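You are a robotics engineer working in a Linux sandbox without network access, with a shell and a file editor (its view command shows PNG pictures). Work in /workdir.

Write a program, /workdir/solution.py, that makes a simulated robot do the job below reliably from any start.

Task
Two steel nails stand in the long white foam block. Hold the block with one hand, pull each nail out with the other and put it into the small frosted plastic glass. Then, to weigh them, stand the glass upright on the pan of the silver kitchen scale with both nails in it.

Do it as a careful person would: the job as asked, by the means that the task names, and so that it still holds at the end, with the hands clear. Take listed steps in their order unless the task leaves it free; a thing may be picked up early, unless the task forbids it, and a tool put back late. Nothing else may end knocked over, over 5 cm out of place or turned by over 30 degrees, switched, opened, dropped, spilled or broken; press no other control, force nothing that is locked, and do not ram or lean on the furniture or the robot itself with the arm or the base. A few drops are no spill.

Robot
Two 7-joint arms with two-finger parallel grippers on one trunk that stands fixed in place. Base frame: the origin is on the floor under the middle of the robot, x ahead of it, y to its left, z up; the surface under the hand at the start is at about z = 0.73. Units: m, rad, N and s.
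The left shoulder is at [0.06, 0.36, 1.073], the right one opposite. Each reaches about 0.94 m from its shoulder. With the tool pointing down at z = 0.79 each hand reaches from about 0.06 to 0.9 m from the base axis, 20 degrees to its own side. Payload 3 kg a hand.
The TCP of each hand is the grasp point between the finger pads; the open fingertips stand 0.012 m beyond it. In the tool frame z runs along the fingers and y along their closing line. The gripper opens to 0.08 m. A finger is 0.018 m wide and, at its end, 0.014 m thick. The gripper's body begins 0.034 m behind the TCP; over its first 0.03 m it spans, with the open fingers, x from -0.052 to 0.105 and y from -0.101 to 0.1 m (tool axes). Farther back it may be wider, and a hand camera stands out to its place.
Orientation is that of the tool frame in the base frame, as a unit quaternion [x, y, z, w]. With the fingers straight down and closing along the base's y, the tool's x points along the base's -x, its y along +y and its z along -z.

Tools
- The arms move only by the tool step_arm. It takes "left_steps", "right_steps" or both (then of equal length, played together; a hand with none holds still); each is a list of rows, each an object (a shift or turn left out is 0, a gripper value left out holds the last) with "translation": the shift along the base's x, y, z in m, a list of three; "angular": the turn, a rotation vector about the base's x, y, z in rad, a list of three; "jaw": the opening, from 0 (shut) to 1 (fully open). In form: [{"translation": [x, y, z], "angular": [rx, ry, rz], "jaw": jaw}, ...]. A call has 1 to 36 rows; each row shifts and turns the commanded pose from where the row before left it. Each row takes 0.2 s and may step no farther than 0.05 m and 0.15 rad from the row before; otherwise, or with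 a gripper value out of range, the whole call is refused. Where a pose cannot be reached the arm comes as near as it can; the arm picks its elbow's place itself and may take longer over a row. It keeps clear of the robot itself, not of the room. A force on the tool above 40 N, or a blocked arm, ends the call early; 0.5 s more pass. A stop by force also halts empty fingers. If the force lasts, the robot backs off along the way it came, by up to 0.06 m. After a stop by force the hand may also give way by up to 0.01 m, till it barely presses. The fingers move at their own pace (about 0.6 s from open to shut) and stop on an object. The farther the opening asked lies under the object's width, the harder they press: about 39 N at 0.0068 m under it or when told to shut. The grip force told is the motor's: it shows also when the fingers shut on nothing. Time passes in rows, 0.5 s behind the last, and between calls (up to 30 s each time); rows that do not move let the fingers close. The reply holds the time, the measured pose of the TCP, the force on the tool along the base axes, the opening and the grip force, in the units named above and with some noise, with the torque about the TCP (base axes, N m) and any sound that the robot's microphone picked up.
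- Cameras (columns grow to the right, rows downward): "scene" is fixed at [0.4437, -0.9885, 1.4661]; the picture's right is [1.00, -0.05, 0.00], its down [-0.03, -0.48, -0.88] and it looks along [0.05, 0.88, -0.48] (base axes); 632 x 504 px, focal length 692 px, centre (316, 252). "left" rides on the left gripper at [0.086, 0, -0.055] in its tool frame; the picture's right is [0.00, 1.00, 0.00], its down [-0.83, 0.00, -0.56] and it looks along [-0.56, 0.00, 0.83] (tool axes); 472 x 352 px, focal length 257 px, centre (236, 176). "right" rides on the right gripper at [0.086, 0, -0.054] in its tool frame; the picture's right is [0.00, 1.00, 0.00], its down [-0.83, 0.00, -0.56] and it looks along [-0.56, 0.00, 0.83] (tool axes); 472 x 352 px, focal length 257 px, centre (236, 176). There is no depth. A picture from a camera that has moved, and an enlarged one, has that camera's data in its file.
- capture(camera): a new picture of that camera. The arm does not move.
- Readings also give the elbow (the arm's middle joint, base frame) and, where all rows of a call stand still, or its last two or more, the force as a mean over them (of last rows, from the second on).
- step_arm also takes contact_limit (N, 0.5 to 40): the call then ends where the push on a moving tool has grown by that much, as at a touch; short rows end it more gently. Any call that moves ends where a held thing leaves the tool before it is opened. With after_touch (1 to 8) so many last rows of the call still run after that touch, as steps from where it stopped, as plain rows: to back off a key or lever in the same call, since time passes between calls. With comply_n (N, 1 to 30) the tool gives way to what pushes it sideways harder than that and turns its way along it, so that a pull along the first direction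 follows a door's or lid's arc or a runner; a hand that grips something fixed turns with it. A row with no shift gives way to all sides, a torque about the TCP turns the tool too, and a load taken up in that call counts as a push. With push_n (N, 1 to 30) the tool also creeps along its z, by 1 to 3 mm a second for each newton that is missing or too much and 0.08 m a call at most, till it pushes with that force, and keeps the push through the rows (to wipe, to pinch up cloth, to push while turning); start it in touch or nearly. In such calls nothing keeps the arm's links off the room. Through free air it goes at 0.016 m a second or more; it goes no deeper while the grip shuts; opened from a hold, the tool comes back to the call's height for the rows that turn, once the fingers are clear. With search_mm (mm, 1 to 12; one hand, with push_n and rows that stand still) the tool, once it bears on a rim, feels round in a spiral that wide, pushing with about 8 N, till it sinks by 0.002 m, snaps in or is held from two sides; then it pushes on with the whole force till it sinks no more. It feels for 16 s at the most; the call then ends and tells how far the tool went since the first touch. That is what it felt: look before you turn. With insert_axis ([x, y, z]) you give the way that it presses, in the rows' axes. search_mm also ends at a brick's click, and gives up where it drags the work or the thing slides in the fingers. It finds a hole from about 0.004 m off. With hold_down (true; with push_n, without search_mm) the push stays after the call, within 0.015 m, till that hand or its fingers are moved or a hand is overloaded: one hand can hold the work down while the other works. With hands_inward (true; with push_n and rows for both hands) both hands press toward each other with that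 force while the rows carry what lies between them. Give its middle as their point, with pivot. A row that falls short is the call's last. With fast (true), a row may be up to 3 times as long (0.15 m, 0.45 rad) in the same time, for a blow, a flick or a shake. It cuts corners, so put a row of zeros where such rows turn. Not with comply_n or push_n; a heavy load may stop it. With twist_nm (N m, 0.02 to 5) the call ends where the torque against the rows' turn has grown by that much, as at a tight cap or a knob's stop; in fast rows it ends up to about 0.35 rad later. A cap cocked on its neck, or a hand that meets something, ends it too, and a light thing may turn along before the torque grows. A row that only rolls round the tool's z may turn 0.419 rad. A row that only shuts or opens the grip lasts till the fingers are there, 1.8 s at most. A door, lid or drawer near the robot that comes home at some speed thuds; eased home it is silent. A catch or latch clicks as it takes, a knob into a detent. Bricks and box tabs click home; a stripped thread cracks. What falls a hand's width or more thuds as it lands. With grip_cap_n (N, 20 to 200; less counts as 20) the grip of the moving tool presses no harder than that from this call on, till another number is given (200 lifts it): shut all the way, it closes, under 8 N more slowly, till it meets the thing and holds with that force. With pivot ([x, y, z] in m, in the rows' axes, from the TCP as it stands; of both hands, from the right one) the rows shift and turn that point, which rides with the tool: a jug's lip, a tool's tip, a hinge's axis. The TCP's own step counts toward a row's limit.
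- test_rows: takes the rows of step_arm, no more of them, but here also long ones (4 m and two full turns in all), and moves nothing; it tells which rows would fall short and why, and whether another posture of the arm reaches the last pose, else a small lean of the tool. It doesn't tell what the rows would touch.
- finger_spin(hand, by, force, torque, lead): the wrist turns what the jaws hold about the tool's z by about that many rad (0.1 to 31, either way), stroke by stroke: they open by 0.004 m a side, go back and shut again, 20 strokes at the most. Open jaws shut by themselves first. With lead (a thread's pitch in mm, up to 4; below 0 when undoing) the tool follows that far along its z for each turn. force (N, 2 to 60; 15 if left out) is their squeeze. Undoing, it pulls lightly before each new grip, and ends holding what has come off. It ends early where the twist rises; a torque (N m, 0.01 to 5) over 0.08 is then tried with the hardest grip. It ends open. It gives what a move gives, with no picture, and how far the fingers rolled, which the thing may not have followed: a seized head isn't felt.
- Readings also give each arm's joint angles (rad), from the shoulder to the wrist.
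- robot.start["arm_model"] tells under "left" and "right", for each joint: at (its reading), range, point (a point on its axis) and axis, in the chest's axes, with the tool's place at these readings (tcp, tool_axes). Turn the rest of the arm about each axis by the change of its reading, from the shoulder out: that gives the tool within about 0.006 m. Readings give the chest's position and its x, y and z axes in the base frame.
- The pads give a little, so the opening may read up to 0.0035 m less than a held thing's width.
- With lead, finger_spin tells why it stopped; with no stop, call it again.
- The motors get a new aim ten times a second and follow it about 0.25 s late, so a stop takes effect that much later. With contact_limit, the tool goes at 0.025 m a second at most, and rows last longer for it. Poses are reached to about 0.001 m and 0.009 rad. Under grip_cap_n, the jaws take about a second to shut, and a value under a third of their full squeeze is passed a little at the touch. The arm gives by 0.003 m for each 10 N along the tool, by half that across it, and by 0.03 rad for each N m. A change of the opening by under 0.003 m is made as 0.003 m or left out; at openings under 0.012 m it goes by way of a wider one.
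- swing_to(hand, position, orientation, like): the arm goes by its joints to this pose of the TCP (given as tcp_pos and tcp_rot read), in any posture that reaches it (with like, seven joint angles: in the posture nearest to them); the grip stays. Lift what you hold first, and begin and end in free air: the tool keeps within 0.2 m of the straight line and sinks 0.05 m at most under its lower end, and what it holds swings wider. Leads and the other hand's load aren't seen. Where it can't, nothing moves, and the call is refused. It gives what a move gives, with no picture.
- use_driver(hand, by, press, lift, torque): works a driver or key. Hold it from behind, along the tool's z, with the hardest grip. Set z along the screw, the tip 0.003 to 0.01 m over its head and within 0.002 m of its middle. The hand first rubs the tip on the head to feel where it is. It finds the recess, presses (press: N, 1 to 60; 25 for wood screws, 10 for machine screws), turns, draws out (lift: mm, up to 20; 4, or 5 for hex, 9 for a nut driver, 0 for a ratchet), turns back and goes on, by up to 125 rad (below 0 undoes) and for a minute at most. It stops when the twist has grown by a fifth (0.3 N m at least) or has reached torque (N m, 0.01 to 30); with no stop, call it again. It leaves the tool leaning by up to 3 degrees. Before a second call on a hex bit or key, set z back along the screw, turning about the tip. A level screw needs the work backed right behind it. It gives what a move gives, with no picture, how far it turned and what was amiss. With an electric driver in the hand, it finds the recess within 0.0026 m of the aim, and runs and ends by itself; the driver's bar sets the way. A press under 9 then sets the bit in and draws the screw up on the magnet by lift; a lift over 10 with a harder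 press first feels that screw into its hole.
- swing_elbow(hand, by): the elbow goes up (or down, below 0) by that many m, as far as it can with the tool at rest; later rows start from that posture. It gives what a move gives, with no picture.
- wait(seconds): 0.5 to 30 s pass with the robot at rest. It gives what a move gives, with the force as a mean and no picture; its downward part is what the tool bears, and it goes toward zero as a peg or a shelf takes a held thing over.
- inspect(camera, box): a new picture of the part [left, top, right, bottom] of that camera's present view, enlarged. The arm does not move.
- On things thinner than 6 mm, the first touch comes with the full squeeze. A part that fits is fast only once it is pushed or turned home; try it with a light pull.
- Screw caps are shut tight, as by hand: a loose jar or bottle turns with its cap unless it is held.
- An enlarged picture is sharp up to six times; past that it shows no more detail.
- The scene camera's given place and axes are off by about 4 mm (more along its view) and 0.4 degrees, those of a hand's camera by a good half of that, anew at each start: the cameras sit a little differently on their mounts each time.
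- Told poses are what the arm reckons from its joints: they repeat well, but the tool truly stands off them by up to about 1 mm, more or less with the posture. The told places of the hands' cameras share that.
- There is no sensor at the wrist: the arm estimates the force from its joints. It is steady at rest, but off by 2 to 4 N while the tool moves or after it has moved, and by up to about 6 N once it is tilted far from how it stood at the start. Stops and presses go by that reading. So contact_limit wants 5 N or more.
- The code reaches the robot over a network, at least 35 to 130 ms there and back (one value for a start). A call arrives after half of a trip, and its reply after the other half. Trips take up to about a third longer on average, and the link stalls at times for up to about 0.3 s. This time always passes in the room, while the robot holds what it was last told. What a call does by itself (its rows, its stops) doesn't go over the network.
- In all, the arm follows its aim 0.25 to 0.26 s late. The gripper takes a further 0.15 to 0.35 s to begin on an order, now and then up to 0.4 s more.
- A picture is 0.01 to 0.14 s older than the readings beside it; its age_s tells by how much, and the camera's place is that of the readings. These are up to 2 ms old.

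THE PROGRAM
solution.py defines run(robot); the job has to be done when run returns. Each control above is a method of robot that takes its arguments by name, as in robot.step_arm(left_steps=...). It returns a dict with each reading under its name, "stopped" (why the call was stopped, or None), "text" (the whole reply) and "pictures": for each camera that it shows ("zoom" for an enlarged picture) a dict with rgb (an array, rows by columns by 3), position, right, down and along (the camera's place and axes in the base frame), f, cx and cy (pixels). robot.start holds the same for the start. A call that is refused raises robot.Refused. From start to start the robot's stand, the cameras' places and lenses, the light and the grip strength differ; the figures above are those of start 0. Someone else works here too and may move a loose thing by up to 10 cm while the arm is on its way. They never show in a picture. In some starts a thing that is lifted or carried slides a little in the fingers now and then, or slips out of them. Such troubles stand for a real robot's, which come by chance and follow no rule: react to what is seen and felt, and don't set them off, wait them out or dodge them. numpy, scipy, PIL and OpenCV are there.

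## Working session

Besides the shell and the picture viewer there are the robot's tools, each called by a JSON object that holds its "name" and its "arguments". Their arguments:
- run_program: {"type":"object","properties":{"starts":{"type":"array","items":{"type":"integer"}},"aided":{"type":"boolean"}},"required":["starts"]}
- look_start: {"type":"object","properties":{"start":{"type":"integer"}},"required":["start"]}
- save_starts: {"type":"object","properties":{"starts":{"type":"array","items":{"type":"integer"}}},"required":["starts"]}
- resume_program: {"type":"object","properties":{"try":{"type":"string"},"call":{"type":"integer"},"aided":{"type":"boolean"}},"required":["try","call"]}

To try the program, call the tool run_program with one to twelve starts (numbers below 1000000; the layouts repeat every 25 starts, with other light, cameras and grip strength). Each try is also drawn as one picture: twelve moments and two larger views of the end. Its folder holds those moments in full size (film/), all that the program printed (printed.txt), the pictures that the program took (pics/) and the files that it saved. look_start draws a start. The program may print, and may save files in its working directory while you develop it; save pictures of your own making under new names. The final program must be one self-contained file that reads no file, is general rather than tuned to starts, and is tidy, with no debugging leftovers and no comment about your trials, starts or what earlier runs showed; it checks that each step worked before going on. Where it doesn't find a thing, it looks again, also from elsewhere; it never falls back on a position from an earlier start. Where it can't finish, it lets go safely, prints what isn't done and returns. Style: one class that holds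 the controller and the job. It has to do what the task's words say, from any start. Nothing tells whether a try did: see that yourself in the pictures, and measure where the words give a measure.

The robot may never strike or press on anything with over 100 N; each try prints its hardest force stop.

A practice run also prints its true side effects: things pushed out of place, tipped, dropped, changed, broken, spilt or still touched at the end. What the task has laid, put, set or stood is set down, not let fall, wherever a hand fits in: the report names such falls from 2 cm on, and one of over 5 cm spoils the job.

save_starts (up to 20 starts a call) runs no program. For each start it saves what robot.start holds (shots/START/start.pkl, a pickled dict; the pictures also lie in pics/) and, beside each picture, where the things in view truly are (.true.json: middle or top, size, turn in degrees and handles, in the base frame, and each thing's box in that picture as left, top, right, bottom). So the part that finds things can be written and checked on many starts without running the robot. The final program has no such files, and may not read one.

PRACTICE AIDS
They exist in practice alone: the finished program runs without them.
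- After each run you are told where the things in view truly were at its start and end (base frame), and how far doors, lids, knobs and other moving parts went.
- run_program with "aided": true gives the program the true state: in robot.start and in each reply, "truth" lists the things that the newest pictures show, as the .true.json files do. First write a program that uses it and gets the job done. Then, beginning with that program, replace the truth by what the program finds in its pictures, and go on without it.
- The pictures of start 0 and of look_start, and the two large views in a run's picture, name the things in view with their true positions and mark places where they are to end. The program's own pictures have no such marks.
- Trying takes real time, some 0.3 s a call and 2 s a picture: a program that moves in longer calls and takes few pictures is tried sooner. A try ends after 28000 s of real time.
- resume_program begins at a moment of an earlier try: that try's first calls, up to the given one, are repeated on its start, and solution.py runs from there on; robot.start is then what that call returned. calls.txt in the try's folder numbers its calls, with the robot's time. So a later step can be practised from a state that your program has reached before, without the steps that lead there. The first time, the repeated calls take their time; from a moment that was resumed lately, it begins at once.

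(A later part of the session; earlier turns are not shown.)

```bash
cd /workdir && cat > summ.py <<'E'
import json,pickle,numpy as np
for i in range(25):
    T={}
    for c in ['scene','left','right']:
        for t in json.load(open(f'shots/{i}/pics/000_{c}.true.json'))['things']:
            key=(t['name'],tuple(t.get('centre',t.get('top'))))
            T[key]=t
    s=pickle.load(open(f'shots/{i}/start.pkl','rb'))
    print('==',i,'L',s['left_tcp_pos'],s['left_tcp_rot'],'R',s['right_tcp_pos'],s['right_tcp_rot'],'cam',s['pictures']['scene']['position'],s['pictures']['scene']['along'],s['pictures']['scene']['f'],s['pictures']['left']['f'], s['chest position'])
    for k,t in sorted(T.items()):
        if any(w in k[0] for w in ['foam','glass','nail','scale']):
            print('   ',k[0],k[1],t.get('size'),t.get('yaw'),t.get('tilt'),t.get('foot_top_z'))
    print('    others:',[(k[0],k[1][:2],t.get('foot_top_z',[0,0])[1]) for k,t in sorted(T.items()) if not any(w in k[0] for w in ['foam','glass','nail','scale'])])
E
python3 summ.py
```

```text
== 0 L [0.5002, 0.2397, 1.0581] [0.0, 1.0, 0.001, 0.0] R [0.598, -0.1558, 0.9786] [-0.001, 1.0, 0.0, 0.0] cam [ 0.4437 -0.9885  1.4661] [ 0.046   0.8774 -0.4775] 692.4 257.3 [0.0001, -0.0, 1.073]
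    frosted plastic glass (0.75, -0.05, 0.763) [0.058, 0.058, 0.066] 90.0 0 [0.73, 0.796]
    kitchen scale (0.43, 0.02, 0.739) [0.17, 0.22, 0.018] 90.0 0 [0.73, 0.748]
    kitchen scale pan (0.412, 0.02, 0.748) [0.146, 0.14] 90.0 None None
    kitchen scale tare button (0.516, 0.075, 0.749) None None None None
    polystyrene foam block (0.75, 0.1, 0.776) [0.272, 0.05, 0.093] -180.0 0 [0.73, 0.823]
    steel nail (0.701, 0.103, 0.835) [0.005, 0.005, 0.073] -180.0 0 [0.798, 0.871]
    steel nail (0.795, 0.102, 0.835) [0.005, 0.005, 0.073] -180.0 0 [0.798, 0.871]
    others: [('funnel', (0.35, -0.2), 0.855), ('plastic bowl', (0.506, 0.374), 0.791), ('plastic bowl', (0.62, -0.18), 0.791), ('sorting tray', (0.37, -0.41), 0.76), ('teaspoon', (0.39, 0.19), 0.744), ('wooden cube', (0.52, -0.312), 0.77), ('wooden cube', (0.615, -0.455), 0.77), ('wooden cube', (0.645, -0.395), 0.77), ('wooden cube', (0.705, -0.325), 0.77)]
== 1 L [0.5541, 0.1936, 0.9956] [-0.002, 1.0, -0.001, 0.0] R [0.5919, -0.3133, 0.9677] [-0.001, 1.0, 0.0, -0.001] cam [ 0.5424 -0.7913  1.3048] [-0.0413  0.8885 -0.4571] 618.6 257.3 [0.0001, 0.0001, 1.073]
    frosted plastic glass (0.75, -0.1, 0.763) [0.058, 0.058, 0.066] 90.0 0 [0.73, 0.796]
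    kitchen scale pan (0.412, -0.03, 0.748) [0.146, 0.14] 90.0 None None
    kitchen scale tare button (0.516, 0.025, 0.749) None None None None
    polystyrene foam block (0.75, 0.05, 0.776) [0.272, 0.05, 0.093] -180.0 0 [0.73, 0.823]
    steel nail (0.701, 0.053, 0.835) [0.005, 0.005, 0.073] -180.0 0 [0.798, 0.871]
    steel nail (0.795, 0.052, 0.835) [0.005, 0.005, 0.073] -180.0 0 [0.798, 0.871]
    others: [('funnel', (0.35, -0.25), 0.855), ('plastic bowl', (0.506, 0.324), 0.791), ('plastic bowl', (0.62, -0.23), 0.791), ('teaspoon', (0.39, 0.14), 0.744), ('wooden cube', (0.51, -0.552), 0.77), ('wooden cube', (0.52, -0.362), 0.77), ('wooden cube', (0.615, -0.505), 0.77), ('wooden cube', (0.645, -0.445), 0.77), ('wooden cube', (0.705, -0.375), 0.77), ('wooden cube', (0.715, -0.56), 0.77)]
== 2 L [0.5482, 0.39, 1.0049] [0.0, 1.0, -0.001, -0.001] R [0.6605, -0.1276, 0.9654] [0.0, 1.0, 0.0, 0.0] cam [0.9246 0.3938 1.5894] [-0.4155 -0.3779 -0.8274] 585.3 257.3 [-0.0, 0.0001, 1.0732]
    frosted plastic glass (0.75, 0.0, 0.763) [0.058, 0.058, 0.066] 90.0 0 [0.73, 0.796]
    kitchen scale pan (0.412, 0.07, 0.748) [0.146, 0.14] 90.0 None None
    kitchen scale tare button (0.516, 0.125, 0.749) None None None None
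    polystyrene foam block (0.75, 0.15, 0.776) [0.272, 0.05, 0.093] -180.0 0 [0.73, 0.823]
    steel nail (0.701, 0.153, 0.835) [0.005, 0.005, 0.073] -180.0 0 [0.798, 0.871]
    steel nail (0.795, 0.152, 0.835) [0.005, 0.005, 0.073] -180.0 0 [0.798, 0.871]
    others: [('crumpled tissue', (0.357, 0.545), 0), ('deep plastic plate', (0.338, 0.535), 0.762), ('funnel', (0.35, -0.15), 0.855), ('plastic bowl', (0.506, 0.424), 0.791), ('plastic bowl', (0.62, -0.13), 0.791), ('teaspoon', (0.39, 0.24), 0.744), ('wooden cube', (0.52, -0.262), 0.77), ('wooden cube', (0.615, -0.405), 0.77), ('wooden cube', (0.645, -0.345), 0.77), ('wooden cube', (0.705, -0.275), 0.77)]
== 3 L [0.4453, 0.2622, 1.062] [0.0, 1.0, 0.0, 0.0] R [0.6084, -0.2779, 0.9978] [0.0, 1.0, 0.0, 0.0] cam [ 0.5641 -1.3566  1.7337] [-0.0327  0.8586 -0.5115] 692.4 257.3 [0.0001, 0.0, 1.073]
    frosted plastic glass (0.75, -0.05, 0.763) [0.058, 0.058, 0.066] 90.0 0 [0.73, 0.796]
    kitchen scale pan (0.412, 0.02, 0.748) [0.146, 0.14] 90.0 None None
    kitchen scale tare button (0.516, 0.075, 0.749) None None None None
    polystyrene foam block (0.75, 0.1, 0.776) [0.272, 0.05, 0.093] -180.0 0 [0.73, 0.823]
    others: [('crumpled tissue', (0.357, 0.495), 0), ('funnel', (0.35, -0.2), 0.855), ('plastic bowl', (0.506, 0.374), 0.791), ('plastic bowl', (0.62, -0.18), 0.791), ('sorting tray', (0.37, -0.41), 0.76), ('teaspoon', (0.39, 0.19), 0.744), ('wooden cube', (0.51, -0.502), 0.77), ('wooden cube', (0.52, -0.312), 0.77), ('wooden cube', (0.615, -0.455), 0.77), ('wooden cube', (0.645, -0.395), 0.77), ('wooden cube', (0.705, -0.325), 0.77), ('wooden cube', (0.715, -0.51), 0.77)]
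== 4 L [0.5859, 0.193, 0.9902] [0.0, 1.0, 0.0, 0.0] R [0.5317, -0.2199, 1.0591] [0.0, 1.0, 0.0, 0.0] cam [ 1.2081 -0.0592  1.3669] [-0.7708  0.0504 -0.6351] 567.5 257.3 [-0.0, 0.0, 1.073]
    frosted plastic glass (0.75, -0.1, 0.763) [0.058, 0.058, 0.066] 90.0 0 [0.73, 0.796]
    kitchen scale (0.43, -0.03, 0.739) [0.17, 0.22, 0.018] 90.0 0 [0.73, 0.748]
    kitchen scale pan (0.412, -0.03, 0.748) [0.146, 0.14] 90.0 None None
    kitchen scale tare button (0.516, 0.025, 0.749) None None None None
    polystyrene foam block (0.75, 0.05, 0.776) [0.272, 0.05, 0.093] -180.0 0 [0.73, 0.823]
    steel nail (0.701, 0.053, 0.835) [0.005, 0.005, 0.073] -180.0 0 [0.798, 0.871]
    steel nail (0.795, 0.052, 0.835) [0.005, 0.005, 0.073] -180.0 0 [0.798, 0.871]
    others: [('crumpled tissue', (0.357, 0.445), 0), ('funnel', (0.35, -0.25), 0.855), ('plastic bowl', (0.506, 0.324), 0.791), ('plastic bowl', (0.62, -0.23), 0.791), ('plastic spoon', (0.933, 0.346), 0.843), ('teaspoon', (0.39, 0.14), 0.744), ('wooden cube', (0.52, -0.362), 0.77), ('wooden cube', (0.645, -0.445), 0.77), ('wooden cube', (0.705, -0.375), 0.77)]
== 5 L [0.5838, 0.3615, 1.0539] [0.0, 1.0, 0.0, 0.0] R [0.6484, -0.1458, 1.0437] [-0.001, 1.0, -0.002, -0.001] cam [1.0748 0.0754 1.5248] [-0.6057  0.0308 -0.7951] 496.5 257.3 [0.0, 0.0, 1.0729]
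    frosted plastic glass (0.75, 0.0, 0.763) [0.058, 0.058, 0.066] 90.0 0 [0.73, 0.796]
    kitchen scale (0.43, 0.07, 0.739) [0.17, 0.22, 0.018] 90.0 0 [0.73, 0.748]
    kitchen scale pan (0.412, 0.07, 0.748) [0.146, 0.14] 90.0 None None
    kitchen scale tare button (0.516, 0.125, 0.749) None None None None
    polystyrene foam block (0.75, 0.15, 0.776) [0.272, 0.05, 0.093] -180.0 0 [0.73, 0.823]
    steel nail (0.701, 0.153, 0.835) [0.005, 0.005, 0.073] -180.0 0 [0.798, 0.871]
    steel nail (0.795, 0.152, 0.835) [0.005, 0.005, 0.073] -180.0 0 [0.798, 0.871]
    others: [('crumpled tissue', (0.357, 0.545), 0), ('funnel', (0.35, -0.15), 0.855), ('plastic bowl', (0.506, 0.424), 0.791), ('plastic bowl', (0.62, -0.13), 0.791), ('teaspoon', (0.39, 0.24), 0.744), ('wooden cube', (0.52, -0.262), 0.77), ('wooden cube', (0.615, -0.405), 0.77), ('wooden cube', (0.645, -0.345), 0.77), ('wooden cube', (0.705, -0.275), 0.77)]
== 6 L [0.6211, 0.2441, 1.0116] [-0.001, 1.0, 0.0, 0.0] R [0.5491, -0.1827, 1.03] [0.0, 1.0, 0.0, 0.0] cam [1.1586 0.319  1.3505] [-0.7136 -0.3386 -0.6133] 600.7 257.3 [0.0002, 0.0001, 1.073]
    frosted plastic glass (0.75, -0.05, 0.763) [0.058, 0.058, 0.066] 90.0 0 [0.73, 0.796]
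    kitchen scale (0.43, 0.02, 0.739) [0.17, 0.22, 0.018] 90.0 0 [0.73, 0.748]
    kitchen scale pan (0.412, 0.02, 0.748) [0.146, 0.14] 90.0 None None
    kitchen scale tare button (0.516, 0.075, 0.749) None None None None
    polystyrene foam block (0.75, 0.1, 0.776) [0.272, 0.05, 0.093] -180.0 0 [0.73, 0.823]
    steel nail (0.701, 0.103, 0.835) [0.005, 0.005, 0.073] -180.0 0 [0.798, 0.871]
    steel nail (0.795, 0.102, 0.835) [0.005, 0.005, 0.073] -180.0 0 [0.798, 0.871]
    others: [('funnel', (0.35, -0.2), 0.855), ('plastic bowl', (0.506, 0.374), 0.791), ('plastic bowl', (0.62, -0.18), 0.791), ('plastic spoon', (0.932, 0.396), 0.843), ('teaspoon', (0.39, 0.19), 0.744), ('wooden cube', (0.52, -0.312), 0.77), ('wooden cube', (0.615, -0.455), 0.77), ('wooden cube', (0.645, -0.395), 0.77), ('wooden cube', (0.705, -0.325), 0.77)]
== 7 L [0.5117, 0.2166, 1.0134] [0.001, 1.0, 0.0, 0.0] R [0.5219, -0.2108, 0.9607] [-0.001, 1.0, 0.0, 0.0] cam [ 1.0349 -0.2752  1.492 ] [-0.5639  0.3489 -0.7485] 600.4 257.3 [-0.0, -0.0001, 1.073]
    frosted plastic glass (0.75, -0.1, 0.763) [0.058, 0.058, 0.066] 90.0 0 [0.73, 0.796]
    kitchen scale (0.43, -0.03, 0.739) [0.17, 0.22, 0.018] 90.0 0 [0.73, 0.748]
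    kitchen scale pan (0.412, -0.03, 0.748) [0.146, 0.14] 90.0 None None
    kitchen scale tare button (0.516, 0.025, 0.749) None None None None
    polystyrene foam block (0.75, 0.05, 0.776) [0.272, 0.05, 0.093] -180.0 0 [0.73, 0.823]
    steel nail (0.701, 0.053, 0.835) [0.005, 0.005, 0.073] -180.0 0 [0.798, 0.871]
    steel nail (0.795, 0.052, 0.835) [0.005, 0.005, 0.073] -180.0 0 [0.798, 0.871]
    others: [('funnel', (0.35, -0.25), 0.855), ('plastic bowl', (0.506, 0.324), 0.791), ('plastic bowl', (0.62, -0.23), 0.791), ('sorting tray', (0.37, -0.46), 0.76), ('teaspoon', (0.39, 0.14), 0.744), ('wooden cube', (0.52, -0.362), 0.77), ('wooden cube', (0.615, -0.505), 0.77), ('wooden cube', (0.645, -0.445), 0.77), ('wooden cube', (0.705, -0.375), 0.77)]
== 8 L [0.5852, 0.2837, 1.0327] [-0.001, 1.0, 0.0, 0.0] R [0.6091, -0.2018, 0.983] [0.0, 1.0, 0.0, 0.0] cam [ 1.1557 -0.1886  1.3992] [-0.7175  0.2698 -0.6422] 627.6 257.3 [-0.0001, -0.0, 1.073]
    frosted plastic glass (0.75, 0.0, 0.763) [0.058, 0.058, 0.066] 90.0 0 [0.73, 0.796]
    kitchen scale pan (0.412, 0.07, 0.748) [0.146, 0.14] 90.0 None None
    kitchen scale tare button (0.516, 0.125, 0.749) None None None None
    polystyrene foam block (0.75, 0.15, 0.776) [0.272, 0.05, 0.093] -180.0 0 [0.73, 0.823]
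    steel nail (0.701, 0.153, 0.835) [0.005, 0.005, 0.073] -180.0 0 [0.798, 0.871]
    steel nail (0.795, 0.152, 0.835) [0.005, 0.005, 0.073] -180.0 0 [0.798, 0.871]
    others: [('funnel', (0.35, -0.15), 0.855), ('plastic bowl', (0.506, 0.424), 0.791), ('plastic bowl', (0.62, -0.13), 0.791), ('teaspoon', (0.39, 0.24), 0.744), ('wooden cube', (0.51, -0.452), 0.77), ('wooden cube', (0.52, -0.262), 0.77), ('wooden cube', (0.615, -0.405), 0.77), ('wooden cube', (0.645, -0.345), 0.77), ('wooden cube', (0.705, -0.275), 0.77), ('wooden cube', (0.715, -0.46), 0.77)]
== 9 L [0.5177, 0.2003, 1.0543] [0.001, 1.0, 0.0, 0.0] R [0.6541, -0.1884, 0.9825] [0.0, 1.0, 0.0, 0.0] cam [1.1742 0.0442 1.4218] [-0.7194 -0.0521 -0.6927] 534.3 257.3 [-0.0002, 0.0001, 1.0729]
    frosted plastic glass (0.75, -0.05, 0.763) [0.058, 0.058, 0.066] 90.0 0 [0.73, 0.796]
    kitchen scale (0.43, 0.02, 0.739) [0.17, 0.22, 0.018] 90.0 0 [0.73, 0.748]
    kitchen scale pan (0.412, 0.02, 0.748) [0.146, 0.14] 90.0 None None
    kitchen scale tare button (0.516, 0.075, 0.749) None None None None
    polystyrene foam block (0.75, 0.1, 0.776) [0.272, 0.05, 0.093] -180.0 0 [0.73, 0.823]
    steel nail (0.701, 0.103, 0.835) [0.005, 0.005, 0.073] -180.0 0 [0.798, 0.871]
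    steel nail (0.795, 0.102, 0.835) [0.005, 0.005, 0.073] -180.0 0 [0.798, 0.871]
    others: [('funnel', (0.35, -0.2), 0.855), ('plastic bowl', (0.506, 0.374), 0.791), ('plastic bowl', (0.62, -0.18), 0.791), ('teaspoon', (0.39, 0.19), 0.744), ('wooden cube', (0.52, -0.312), 0.77), ('wooden cube', (0.615, -0.455), 0.77), ('wooden cube', (0.645, -0.395), 0.77), ('wooden cube', (0.705, -0.325), 0.77), ('wooden cube', (0.715, -0.51), 0.77)]
== 10 L [0.6619, 0.2081, 1.0226] [0.0, 1.0, 0.0, 0.0] R [0.4805, -0.2682, 1.0555] [0.0, 1.0, 0.0, 0.0] cam [1.1942 0.1107 1.372 ] [-0.7535 -0.1349 -0.6434] 559.3 257.3 [-0.0003, -0.0002, 1.073]
    frosted plastic glass (0.75, -0.1, 0.763) [0.058, 0.058, 0.066] 90.0 0 [0.73, 0.796]
    kitchen scale (0.43, -0.03, 0.739) [0.17, 0.22, 0.018] 90.0 0 [0.73, 0.748]
    kitchen scale pan (0.412, -0.03, 0.748) [0.146, 0.14] 90.0 None None
    kitchen scale tare button (0.516, 0.025, 0.749) None None None None
    polystyrene foam block (0.75, 0.05, 0.776) [0.272, 0.05, 0.093] -180.0 0 [0.73, 0.823]
    steel nail (0.701, 0.053, 0.835) [0.005, 0.005, 0.073] -180.0 0 [0.798, 0.871]
    steel nail (0.795, 0.052, 0.835) [0.005, 0.005, 0.073] -180.0 0 [0.798, 0.871]
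    others: [('funnel', (0.35, -0.25), 0.855), ('large plastic mug', (0.949, 0.34), 0.815), ('plastic bowl', (0.506, 0.324), 0.791), ('plastic bowl', (0.62, -0.23), 0.791), ('plastic spoon', (0.932, 0.346), 0.843), ('sorting tray', (0.37, -0.46), 0.76), ('wooden cube', (0.52, -0.362), 0.77), ('wooden cube', (0.645, -0.445), 0.77), ('wooden cube', (0.705, -0.375), 0.77)]
== 11 L [0.5317, 0.2804, 0.9712] [0.0, 1.0, 0.0, 0.0] R [0.6423, -0.1251, 1.0123] [0.0, 1.0, 0.0, 0.0] cam [ 0.4933 -1.281   1.7037] [ 0.0082  0.8638 -0.5038] 692.4 257.3 [0.0001, 0.0001, 1.0731]
    frosted plastic glass (0.75, 0.0, 0.763) [0.058, 0.058, 0.066] 90.0 0 [0.73, 0.796]
    kitchen scale (0.43, 0.07, 0.739) [0.17, 0.22, 0.018] 90.0 0 [0.73, 0.748]
    kitchen scale pan (0.412, 0.07, 0.748) [0.146, 0.14] 90.0 None None
    kitchen scale tare button (0.516, 0.125, 0.749) None None None None
    polystyrene foam block (0.75, 0.15, 0.776) [0.272, 0.05, 0.093] -180.0 0 [0.73, 0.823]
    steel nail (0.795, 0.152, 0.835) [0.005, 0.005, 0.073] -180.0 0 [0.798, 0.871]
    others: [('crumpled tissue', (0.357, 0.545), 0), ('deep plastic plate', (0.338, 0.535), 0.762), ('funnel', (0.35, -0.15), 0.855), ('plastic bowl', (0.506, 0.424), 0.791), ('plastic bowl', (0.62, -0.13), 0.791), ('teaspoon', (0.39, 0.24), 0.744), ('wooden cube', (0.52, -0.262), 0.77), ('wooden cube', (0.615, -0.405), 0.77), ('wooden cube', (0.645, -0.345), 0.77), ('wooden cube', (0.705, -0.275), 0.77)]
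== 12 L [0.6083, 0.303, 1.0251] [-0.001, 1.0, 0.0, 0.0] R [0.4974, -0.1516, 0.9943] [-0.001, 1.0, 0.0, -0.001] cam [1.2225 0.2778 1.8344] [-0.5461 -0.2361 -0.8038] 692.4 257.3 [0.0, 0.0, 1.0733]
    frosted plastic glass (0.75, -0.05, 0.763) [0.058, 0.058, 0.066] 90.0 0 [0.73, 0.796]
    kitchen scale (0.43, 0.02, 0.739) [0.17, 0.22, 0.018] 90.0 0 [0.73, 0.748]
    kitchen scale pan (0.412, 0.02, 0.748) [0.146, 0.14] 90.0 None None
    kitchen scale tare button (0.516, 0.075, 0.749) None None None None
    polystyrene foam block (0.75, 0.1, 0.776) [0.272, 0.05, 0.093] -180.0 0 [0.73, 0.823]
    steel nail (0.701, 0.103, 0.835) [0.005, 0.005, 0.073] -180.0 0 [0.798, 0.871]
    steel nail (0.795, 0.102, 0.835) [0.005, 0.005, 0.073] -180.0 0 [0.798, 0.871]
    others: [('funnel', (0.35, -0.2), 0.855), ('plastic bowl', (0.506, 0.374), 0.791), ('plastic bowl', (0.62, -0.18), 0.791), ('plastic spoon', (0.932, 0.396), 0.843), ('sorting tray', (0.37, -0.41), 0.76), ('teaspoon', (0.39, 0.19), 0.744), ('wooden cube', (0.52, -0.312), 0.77), ('wooden cube', (0.645, -0.395), 0.77), ('wooden cube', (0.705, -0.325), 0.77)]
== 13 L [0.6544, 0.2274, 1.0623] [0.0, 1.0, 0.0, 0.0] R [0.5856, -0.2436, 1.0591] [0.0, 1.0, 0.0, 0.0] cam [ 1.3735 -0.0175  1.7195] [-0.6913  0.0136 -0.7224] 692.4 257.3 [-0.0001, 0.0001, 1.073]
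    frosted plastic glass (0.75, -0.1, 0.763) [0.058, 0.058, 0.066] 90.0 0 [0.73, 0.796]
    kitchen scale (0.43, -0.03, 0.739) [0.17, 0.22, 0.018] 90.0 0 [0.73, 0.748]
    kitchen scale pan (0.412, -0.03, 0.748) [0.146, 0.14] 90.0 None None
    kitchen scale tare button (0.516, 0.025, 0.749) None None None None
    polystyrene foam block (0.75, 0.05, 0.776) [0.272, 0.05, 0.093] -180.0 0 [0.73, 0.823]
    steel nail (0.701, 0.053, 0.835) [0.005, 0.005, 0.073] -180.0 0 [0.798, 0.871]
    steel nail (0.795, 0.052, 0.835) [0.005, 0.005, 0.073] -180.0 0 [0.798, 0.871]
    others: [('funnel', (0.35, -0.25), 0.855), ('large plastic mug', (0.949, 0.34), 0.815), ('plastic bowl', (0.506, 0.324), 0.791), ('plastic bowl', (0.62, -0.23), 0.791), ('plastic spoon', (0.932, 0.346), 0.843), ('wooden cube', (0.52, -0.362), 0.77), ('wooden cube', (0.615, -0.505), 0.77), ('wooden cube', (0.645, -0.445), 0.77), ('wooden cube', (0.705, -0.375), 0.77)]
== 14 L [0.4873, 0.3289, 1.0091] [0.0, 1.0, 0.0, -0.001] R [0.5953, -0.2169, 0.9821] [0.0, 1.0, 0.0, 0.001] cam [ 1.0634 -0.4781  1.8109] [-0.4266  0.4637 -0.7765] 692.4 257.3 [-0.0001, -0.0, 1.073]
    frosted plastic glass (0.75, 0.0, 0.763) [0.058, 0.058, 0.066] 90.0 0 [0.73, 0.796]
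    kitchen scale pan (0.412, 0.07, 0.748) [0.146, 0.14] 90.0 None None
    kitchen scale tare button (0.516, 0.125, 0.749) None None None None
    polystyrene foam block (0.75, 0.15, 0.776) [0.272, 0.05, 0.093] -180.0 0 [0.73, 0.823]
    steel nail (0.701, 0.153, 0.835) [0.005, 0.005, 0.073] -180.0 0 [0.798, 0.871]
    others: [('crumpled tissue', (0.357, 0.545), 0), ('plastic bowl', (0.506, 0.424), 0.791), ('plastic bowl', (0.62, -0.13), 0.791), ('sorting tray', (0.37, -0.36), 0.76), ('teaspoon', (0.39, 0.24), 0.744), ('wooden cube', (0.51, -0.452), 0.77), ('wooden cube', (0.52, -0.262), 0.77), ('wooden cube', (0.615, -0.405), 0.77), ('wooden cube', (0.645, -0.345), 0.77), ('wooden cube', (0.705, -0.275), 0.77), ('wooden cube', (0.715, -0.46), 0.77)]
== 15 L [0.5942, 0.2931, 1.042] [-0.001, 1.0, 0.0, -0.001] R [0.5799, -0.2506, 1.0613] [0.0, 1.0, 0.0, 0.0] cam [ 1.1265 -0.1657  1.4431] [-0.6817  0.2064 -0.7019] 567.4 257.3 [0.0, 0.0001, 1.0729]
    frosted plastic glass (0.75, -0.05, 0.763) [0.058, 0.058, 0.066] 90.0 0 [0.73, 0.796]
    kitchen scale pan (0.412, 0.02, 0.748) [0.146, 0.14] 90.0 None None
    kitchen scale tare button (0.516, 0.075, 0.749) None None None None
    polystyrene foam block (0.75, 0.1, 0.776) [0.272, 0.05, 0.093] -180.0 0 [0.73, 0.823]
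    steel nail (0.701, 0.103, 0.835) [0.005, 0.005, 0.073] -180.0 0 [0.798, 0.871]
    steel nail (0.795, 0.102, 0.835) [0.005, 0.005, 0.073] -180.0 0 [0.798, 0.871]
    others: [('funnel', (0.35, -0.2), 0.855), ('plastic bowl', (0.506, 0.374), 0.791), ('plastic bowl', (0.62, -0.18), 0.791), ('sorting tray', (0.37, -0.41), 0.76), ('teaspoon', (0.39, 0.19), 0.744), ('wooden cube', (0.51, -0.502), 0.77), ('wooden cube', (0.52, -0.312), 0.77), ('wooden cube', (0.615, -0.455), 0.77), ('wooden cube', (0.645, -0.395), 0.77), ('wooden cube', (0.705, -0.325), 0.77)]
== 16 L [0.6388, 0.2377, 1.0069] [-0.001, 1.0, 0.0, 0.0] R [0.5618, -0.2045, 0.9931] [-0.001, 1.0, 0.0, 0.0] cam [0.6666 1.808  1.9408] [-0.0679 -0.8659 -0.4956] 692.4 257.3 [0.0, 0.0, 1.0729]
    frosted plastic glass (0.75, -0.1, 0.763) [0.058, 0.058, 0.066] 90.0 0 [0.73, 0.796]
    kitchen scale (0.43, -0.03, 0.739) [0.17, 0.22, 0.018] 90.0 0 [0.73, 0.748]
    kitchen scale pan (0.412, -0.03, 0.748) [0.146, 0.14] 90.0 None None
    kitchen scale tare button (0.516, 0.025, 0.749) None None None None
    polystyrene foam block (0.75, 0.05, 0.776) [0.272, 0.05, 0.093] -180.0 0 [0.73, 0.823]
    steel nail (0.701, 0.053, 0.835) [0.005, 0.005, 0.073] -180.0 0 [0.798, 0.871]
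    steel nail (0.795, 0.052, 0.835) [0.005, 0.005, 0.073] -180.0 0 [0.798, 0.871]
    others: [('funnel', (0.35, -0.25), 0.855), ('plastic bowl', (0.506, 0.324), 0.791), ('plastic bowl', (0.62, -0.23), 0.791), ('plastic spoon', (0.932, 0.346), 0.843), ('teaspoon', (0.39, 0.14), 0.744), ('wooden cube', (0.52, -0.362), 0.77), ('wooden cube', (0.615, -0.505), 0.77), ('wooden cube', (0.645, -0.445), 0.77), ('wooden cube', (0.705, -0.375), 0.77)]
== 17 L [0.517, 0.3534, 1.0328] [-0.001, 1.0, 0.0, 0.0] R [0.6185, -0.1956, 0.96] [0.0, 1.0, 0.0, 0.0] cam [1.1776 0.2493 1.3829] [-0.7333 -0.1873 -0.6536] 555.2 257.3 [0.0001, -0.0003, 1.073]
    frosted plastic glass (0.75, 0.0, 0.763) [0.058, 0.058, 0.066] 90.0 0 [0.73, 0.796]
    kitchen scale pan (0.412, 0.07, 0.748) [0.146, 0.14] 90.0 None None
    kitchen scale tare button (0.516, 0.125, 0.749) None None None None
    polystyrene foam block (0.75, 0.15, 0.776) [0.272, 0.05, 0.093] -180.0 0 [0.73, 0.823]
    steel nail (0.701, 0.153, 0.835) [0.005, 0.005, 0.073] -180.0 0 [0.798, 0.871]
    others: [('funnel', (0.35, -0.15), 0.855), ('plastic bowl', (0.506, 0.424), 0.791), ('plastic bowl', (0.62, -0.13), 0.791), ('sorting tray', (0.37, -0.36), 0.76), ('teaspoon', (0.39, 0.24), 0.744), ('wooden cube', (0.51, -0.452), 0.77), ('wooden cube', (0.52, -0.262), 0.77), ('wooden cube', (0.615, -0.405), 0.77), ('wooden cube', (0.645, -0.345), 0.77), ('wooden cube', (0.705, -0.275), 0.77), ('wooden cube', (0.715, -0.46), 0.77)]
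== 18 L [0.5622, 0.2482, 1.0569] [0.0, 1.0, 0.0, -0.001] R [0.5298, -0.286, 1.0457] [-0.001, 1.0, 0.0, -0.001] cam [0.9306 0.2409 1.579 ] [-0.4327 -0.3175 -0.8438] 545.1 257.3 [0.0, 0.0001, 1.073]
    frosted plastic glass (0.75, -0.1, 0.763) [0.058, 0.058, 0.066] 90.0 0 [0.73, 0.796]
    kitchen scale pan (0.412, -0.03, 0.748) [0.146, 0.14] 90.0 None None
    kitchen scale tare button (0.516, 0.025, 0.749) None None None None
    polystyrene foam block (0.75, 0.05, 0.776) [0.272, 0.05, 0.093] -180.0 0 [0.73, 0.823]
    steel nail (0.701, 0.053, 0.835) [0.005, 0.005, 0.073] -180.0 0 [0.798, 0.871]
    steel nail (0.795, 0.052, 0.835) [0.005, 0.005, 0.073] -180.0 0 [0.798, 0.871]
    others: [('funnel', (0.35, -0.25), 0.855), ('plastic bowl', (0.506, 0.324), 0.791), ('plastic bowl', (0.62, -0.23), 0.791), ('sorting tray', (0.37, -0.46), 0.76), ('teaspoon', (0.39, 0.14), 0.744), ('wooden cube', (0.51, -0.552), 0.77), ('wooden cube', (0.52, -0.362), 0.77), ('wooden cube', (0.615, -0.505), 0.77), ('wooden cube', (0.645, -0.445), 0.77), ('wooden cube', (0.705, -0.375), 0.77)]
== 19 L [0.4285, 0.2816, 0.9735] [0.001, 1.0, 0.0, 0.0] R [0.5195, -0.0909, 1.0224] [0.0, 1.0, 0.0, 0.0] cam [ 1.0927 -0.0421  1.4903] [-0.6375  0.1253 -0.7602] 523.2 257.3 [-0.0001, -0.0, 1.073]
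    frosted plastic glass (0.75, 0.0, 0.763) [0.058, 0.058, 0.066] 90.0 0 [0.73, 0.796]
    kitchen scale (0.43, 0.07, 0.739) [0.17, 0.22, 0.018] 90.0 0 [0.73, 0.748]
    kitchen scale pan (0.412, 0.07, 0.748) [0.146, 0.14] 90.0 None None
    kitchen scale tare button (0.516, 0.125, 0.749) None None None None
    polystyrene foam block (0.75, 0.15, 0.776) [0.272, 0.05, 0.093] -180.0 0 [0.73, 0.823]
    steel nail (0.701, 0.153, 0.835) [0.005, 0.005, 0.073] -180.0 0 [0.798, 0.871]
    steel nail (0.795, 0.152, 0.835) [0.005, 0.005, 0.073] -180.0 0 [0.798, 0.871]
    others: [('crumpled tissue', (0.357, 0.545), 0), ('deep plastic plate', (0.338, 0.535), 0.762), ('funnel', (0.35, -0.15), 0.855), ('plastic bowl', (0.506, 0.424), 0.791), ('plastic bowl', (0.62, -0.13), 0.791), ('teaspoon', (0.39, 0.24), 0.744), ('wooden cube', (0.52, -0.262), 0.77), ('wooden cube', (0.645, -0.345), 0.77), ('wooden cube', (0.705, -0.275), 0.77)]
== 20 L [0.6112, 0.3271, 1.0445] [0.0, 1.0, 0.0, 0.0] R [0.6416, -0.16, 0.9604] [-0.003, 1.0, -0.002, -0.001] cam [1.1905 0.1438 1.3909] [-0.7459 -0.0645 -0.6629] 547.0 257.3 [-0.0001, 0.0001, 1.073]
    frosted plastic glass (0.75, 0.0, 0.763) [0.058, 0.058, 0.066] 90.0 0 [0.73, 0.796]
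    kitchen scale (0.43, 0.07, 0.739) [0.17, 0.22, 0.018] 90.0 0 [0.73, 0.748]
    kitchen scale pan (0.412, 0.07, 0.748) [0.146, 0.14] 90.0 None None
    kitchen scale tare button (0.516, 0.125, 0.749) None None None None
    polystyrene foam block (0.75, 0.15, 0.776) [0.272, 0.05, 0.093] -180.0 0 [0.73, 0.823]
    steel nail (0.701, 0.153, 0.835) [0.005, 0.005, 0.073] -180.0 0 [0.798, 0.871]
    steel nail (0.795, 0.152, 0.835) [0.005, 0.005, 0.073] -180.0 0 [0.798, 0.871]
    others: [('funnel', (0.35, -0.15), 0.855), ('plastic bowl', (0.506, 0.424), 0.791), ('plastic bowl', (0.62, -0.13), 0.791), ('wooden cube', (0.51, -0.452), 0.77), ('wooden cube', (0.52, -0.262), 0.77), ('wooden cube', (0.615, -0.405), 0.77), ('wooden cube', (0.645, -0.345), 0.77), ('wooden cube', (0.705, -0.275), 0.77), ('wooden cube', (0.715, -0.46), 0.77)]
== 21 L [0.4698, 0.318, 0.9559] [0.0, 1.0, 0.0, 0.0] R [0.5534, -0.1959, 1.043] [-0.001, 1.0, -0.001, 0.0] cam [ 1.4693 -0.2371  1.5451] [-0.7867  0.2245 -0.5751] 692.4 257.3 [-0.0, 0.0001, 1.073]
    frosted plastic glass (0.75, 0.0, 0.763) [0.058, 0.058, 0.066] 90.0 0 [0.73, 0.796]
    kitchen scale (0.43, 0.07, 0.739) [0.17, 0.22, 0.018] 90.0 0 [0.73, 0.748]
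    kitchen scale pan (0.412, 0.07, 0.748) [0.146, 0.14] 90.0 None None
    kitchen scale tare button (0.516, 0.125, 0.749) None None None None
    polystyrene foam block (0.75, 0.15, 0.776) [0.272, 0.05, 0.093] -180.0 0 [0.73, 0.823]
    steel nail (0.701, 0.153, 0.835) [0.005, 0.005, 0.073] -180.0 0 [0.798, 0.871]
    others: [('crumpled tissue', (0.357, 0.545), 0), ('deep plastic plate', (0.338, 0.535), 0.762), ('funnel', (0.35, -0.15), 0.855), ('plastic bowl', (0.506, 0.424), 0.791), ('plastic bowl', (0.62, -0.13), 0.791), ('teaspoon', (0.39, 0.24), 0.744), ('wooden cube', (0.52, -0.262), 0.77), ('wooden cube', (0.615, -0.405), 0.77), ('wooden cube', (0.645, -0.345), 0.77), ('wooden cube', (0.705, -0.275), 0.77)]
== 22 L [0.5617, 0.4137, 1.0248] [0.0, 1.0, 0.0, 0.0] R [0.6128, -0.1993, 0.9795] [0.0, 1.0, 0.0, 0.0] cam [1.0453 0.1983 1.5441] [-0.5755 -0.0962 -0.8121] 486.8 257.3 [-0.0001, 0.0001, 1.0731]
    frosted plastic glass (0.75, 0.0, 0.763) [0.058, 0.058, 0.066] 90.0 0 [0.73, 0.796]
    kitchen scale pan (0.412, 0.07, 0.748) [0.146, 0.14] 90.0 None None
    polystyrene foam block (0.75, 0.15, 0.776) [0.272, 0.05, 0.093] -180.0 0 [0.73, 0.823]
    steel nail (0.701, 0.153, 0.835) [0.005, 0.005, 0.073] -180.0 0 [0.798, 0.871]
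    others: [('crumpled tissue', (0.357, 0.545), 0), ('deep plastic plate', (0.338, 0.535), 0.762), ('funnel', (0.35, -0.15), 0.855), ('plastic bowl', (0.506, 0.424), 0.791), ('plastic bowl', (0.62, -0.13), 0.791), ('sorting tray', (0.37, -0.36), 0.76), ('wooden cube', (0.51, -0.452), 0.77), ('wooden cube', (0.52, -0.262), 0.77), ('wooden cube', (0.615, -0.405), 0.77), ('wooden cube', (0.645, -0.345), 0.77), ('wooden cube', (0.705, -0.275), 0.77), ('wooden cube', (0.715, -0.46), 0.77)]
== 23 L [0.5699, 0.3715, 1.0094] [0.0, 1.0, 0.0, 0.0] R [0.5076, -0.1726, 1.0248] [0.0, 1.0, 0.0, 0.0] cam [ 0.8575 -0.4433  1.4328] [-0.3227  0.6719 -0.6666] 692.4 257.3 [-0.0001, 0.0, 1.0728]
    frosted plastic glass (0.75, 0.0, 0.763) [0.058, 0.058, 0.066] 90.0 0 [0.73, 0.796]
    kitchen scale pan (0.412, 0.07, 0.748) [0.146, 0.14] 90.0 None None
    kitchen scale tare button (0.516, 0.125, 0.749) None None None None
    polystyrene foam block (0.75, 0.15, 0.776) [0.272, 0.05, 0.093] -180.0 0 [0.73, 0.823]
    steel nail (0.701, 0.153, 0.835) [0.005, 0.005, 0.073] -180.0 0 [0.798, 0.871]
    steel nail (0.795, 0.152, 0.835) [0.005, 0.005, 0.073] -180.0 0 [0.798, 0.871]
    others: [('crumpled tissue', (0.357, 0.545), 0), ('funnel', (0.35, -0.15), 0.855), ('plastic bowl', (0.506, 0.424), 0.791), ('plastic bowl', (0.62, -0.13), 0.791), ('sorting tray', (0.37, -0.36), 0.76), ('teaspoon', (0.39, 0.24), 0.744), ('wooden cube', (0.52, -0.262), 0.77), ('wooden cube', (0.615, -0.405), 0.77), ('wooden cube', (0.645, -0.345), 0.77), ('wooden cube', (0.705, -0.275), 0.77)]
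== 24 L [0.5629, 0.4063, 1.0339] [0.0, 1.0, 0.0, 0.0] R [0.6331, -0.1056, 1.0572] [0.0, 1.0, 0.0, 0.0] cam [1.18   0.334  1.3951] [-0.7328 -0.2203 -0.6438] 583.0 257.3 [-0.0, 0.0, 1.073]
    frosted plastic glass (0.75, 0.0, 0.763) [0.058, 0.058, 0.066] 90.0 0 [0.73, 0.796]
    kitchen scale (0.43, 0.07, 0.739) [0.17, 0.22, 0.018] 90.0 0 [0.73, 0.748]
    kitchen scale pan (0.412, 0.07, 0.748) [0.146, 0.14] 90.0 None None
    kitchen scale tare button (0.516, 0.125, 0.749) None None None None
    polystyrene foam block (0.75, 0.15, 0.776) [0.272, 0.05, 0.093] -180.0 0 [0.73, 0.823]
    steel nail (0.701, 0.153, 0.835) [0.005, 0.005, 0.073] -180.0 0 [0.798, 0.871]
    steel nail (0.795, 0.152, 0.835) [0.005, 0.005, 0.073] -180.0 0 [0.798, 0.871]
    others: [('crumpled tissue', (0.357, 0.545), 0), ('deep plastic plate', (0.338, 0.535), 0.762), ('funnel', (0.35, -0.15), 0.855), ('plastic bowl', (0.506, 0.424), 0.791), ('plastic bowl', (0.62, -0.13), 0.791), ('teaspoon', (0.39, 0.24), 0.744), ('wooden cube', (0.52, -0.262), 0.77), ('wooden cube', (0.645, -0.345), 0.77), ('wooden cube', (0.705, -0.275), 0.77)]
```

```bash
cd /workdir && mkdir -p view && python3 -c "
from PIL import Image
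import pickle
for g in range(0,25,6):
    im=Image.new('RGB',(632*3,504*2))
    for j,i in enumerate(range(g,min(g+6,25))):
        s=pickle.load(open(f'shots/{i}/start.pkl','rb'))
        im.paste(Image.fromarray(s['pictures']['scene']['rgb']),(632*(j%3),504*(j//3)))
    im.save(f'view/scenes{g}.png')
"
```

```text
(no output)
```

View /workdir/view/scenes0.png

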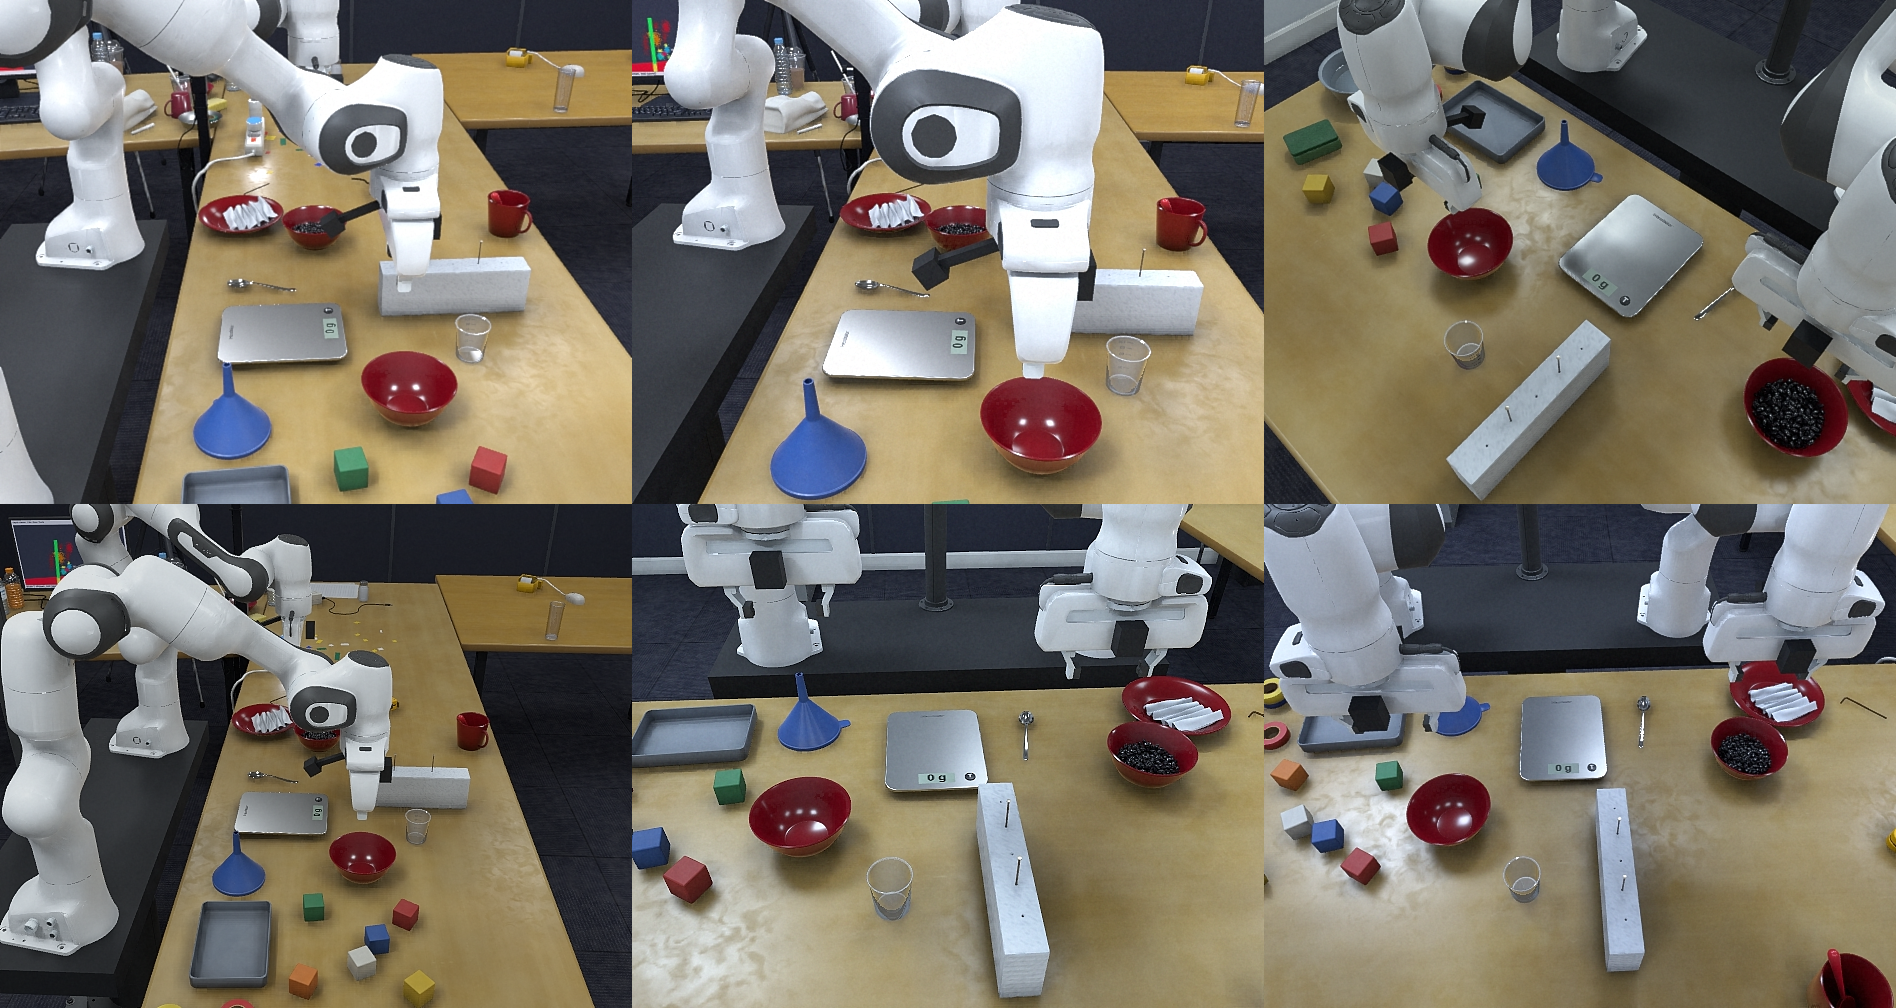

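View /workdir/view/scenes6.png

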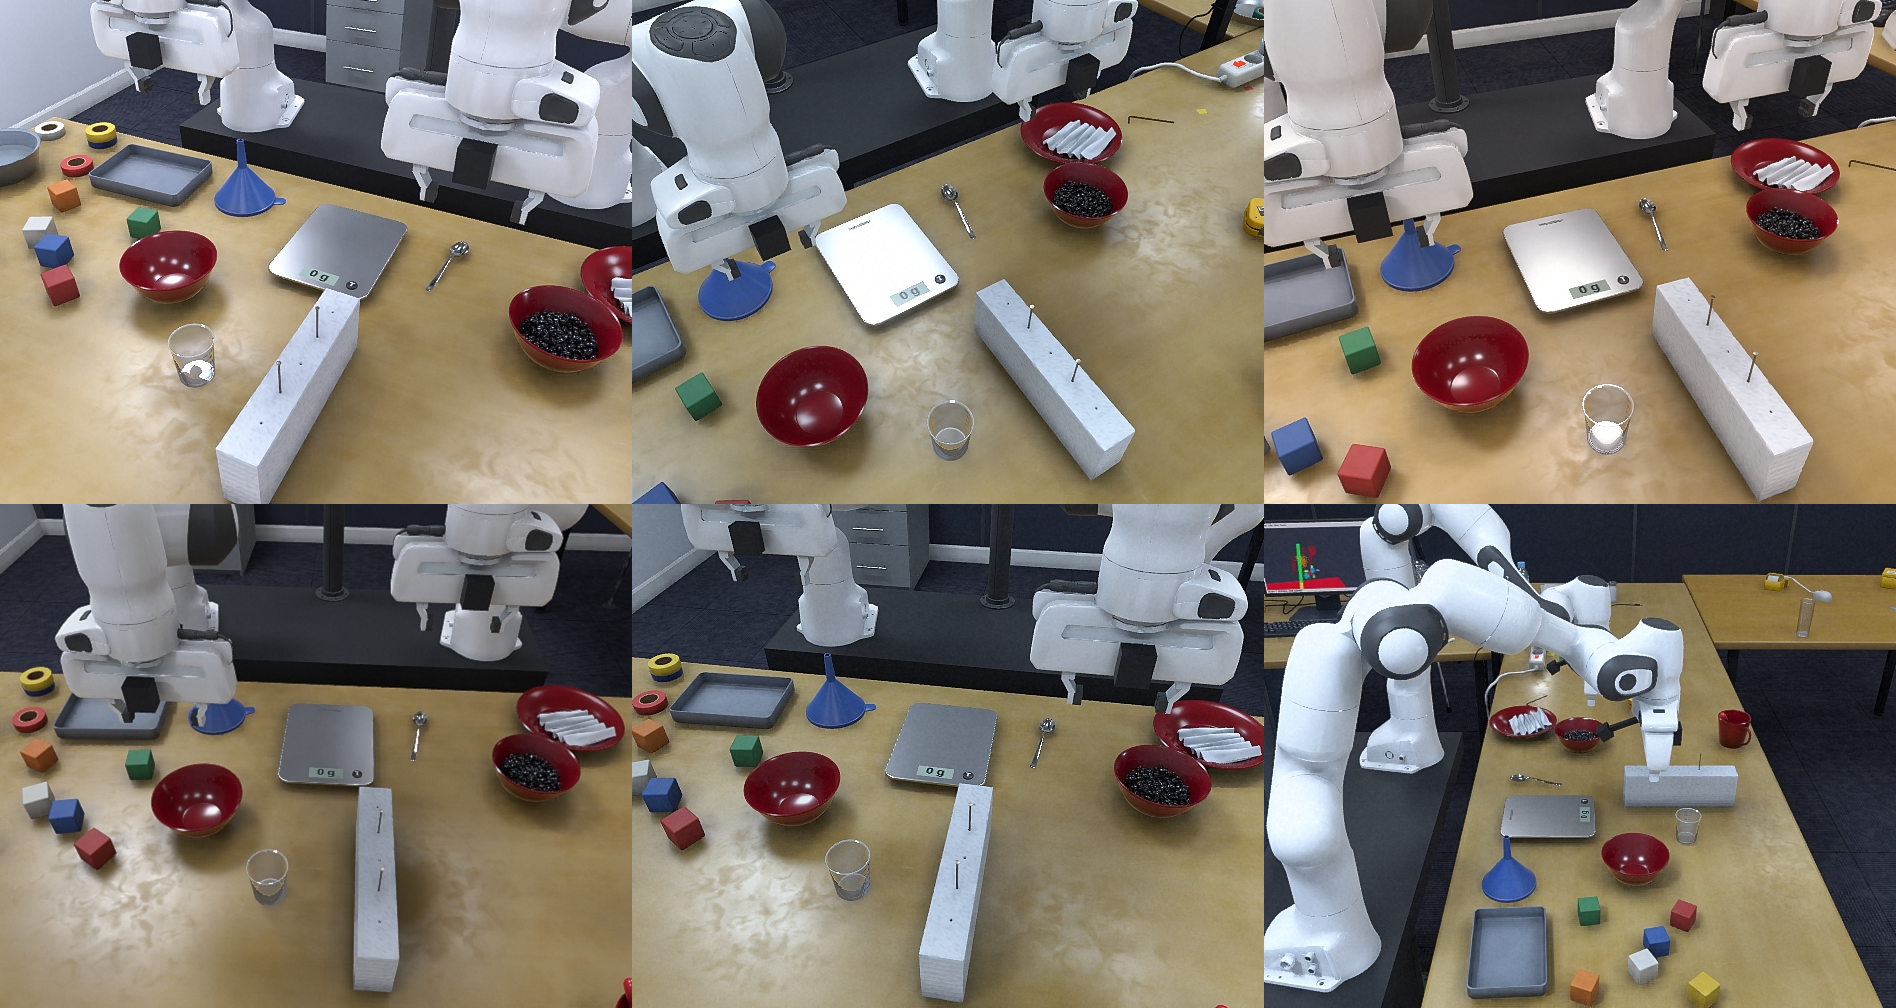

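```bash
cd /workdir && python3 -c "
from PIL import Image
import pickle
im=Image.new('RGB',(472*4,352*3))
for j,i in enumerate([1,2,4,10,13,20]):
    s=pickle.load(open(f'shots/{i}/start.pkl','rb'))
    for k,c in enumerate(['right','left']):
        n=2*j+k
        im.paste(Image.fromarray(s['pictures'][c]['rgb']),(472*(n%4),352*(n//4)))
im.save('view/hands.png')
im=Image.new('RGB',(474*4,378*4))
for j,i in enumerate(range(12,25)):
    s=pickle.load(open(f'shots/{i}/start.pkl','rb'))
    im.paste(Image.fromarray(s['pictures']['scene']['rgb']).resize((474,378)),(474*(j%4),378*(j//4)))
im.save('view/scenes12.png')
"
```

```text
(no output)
```

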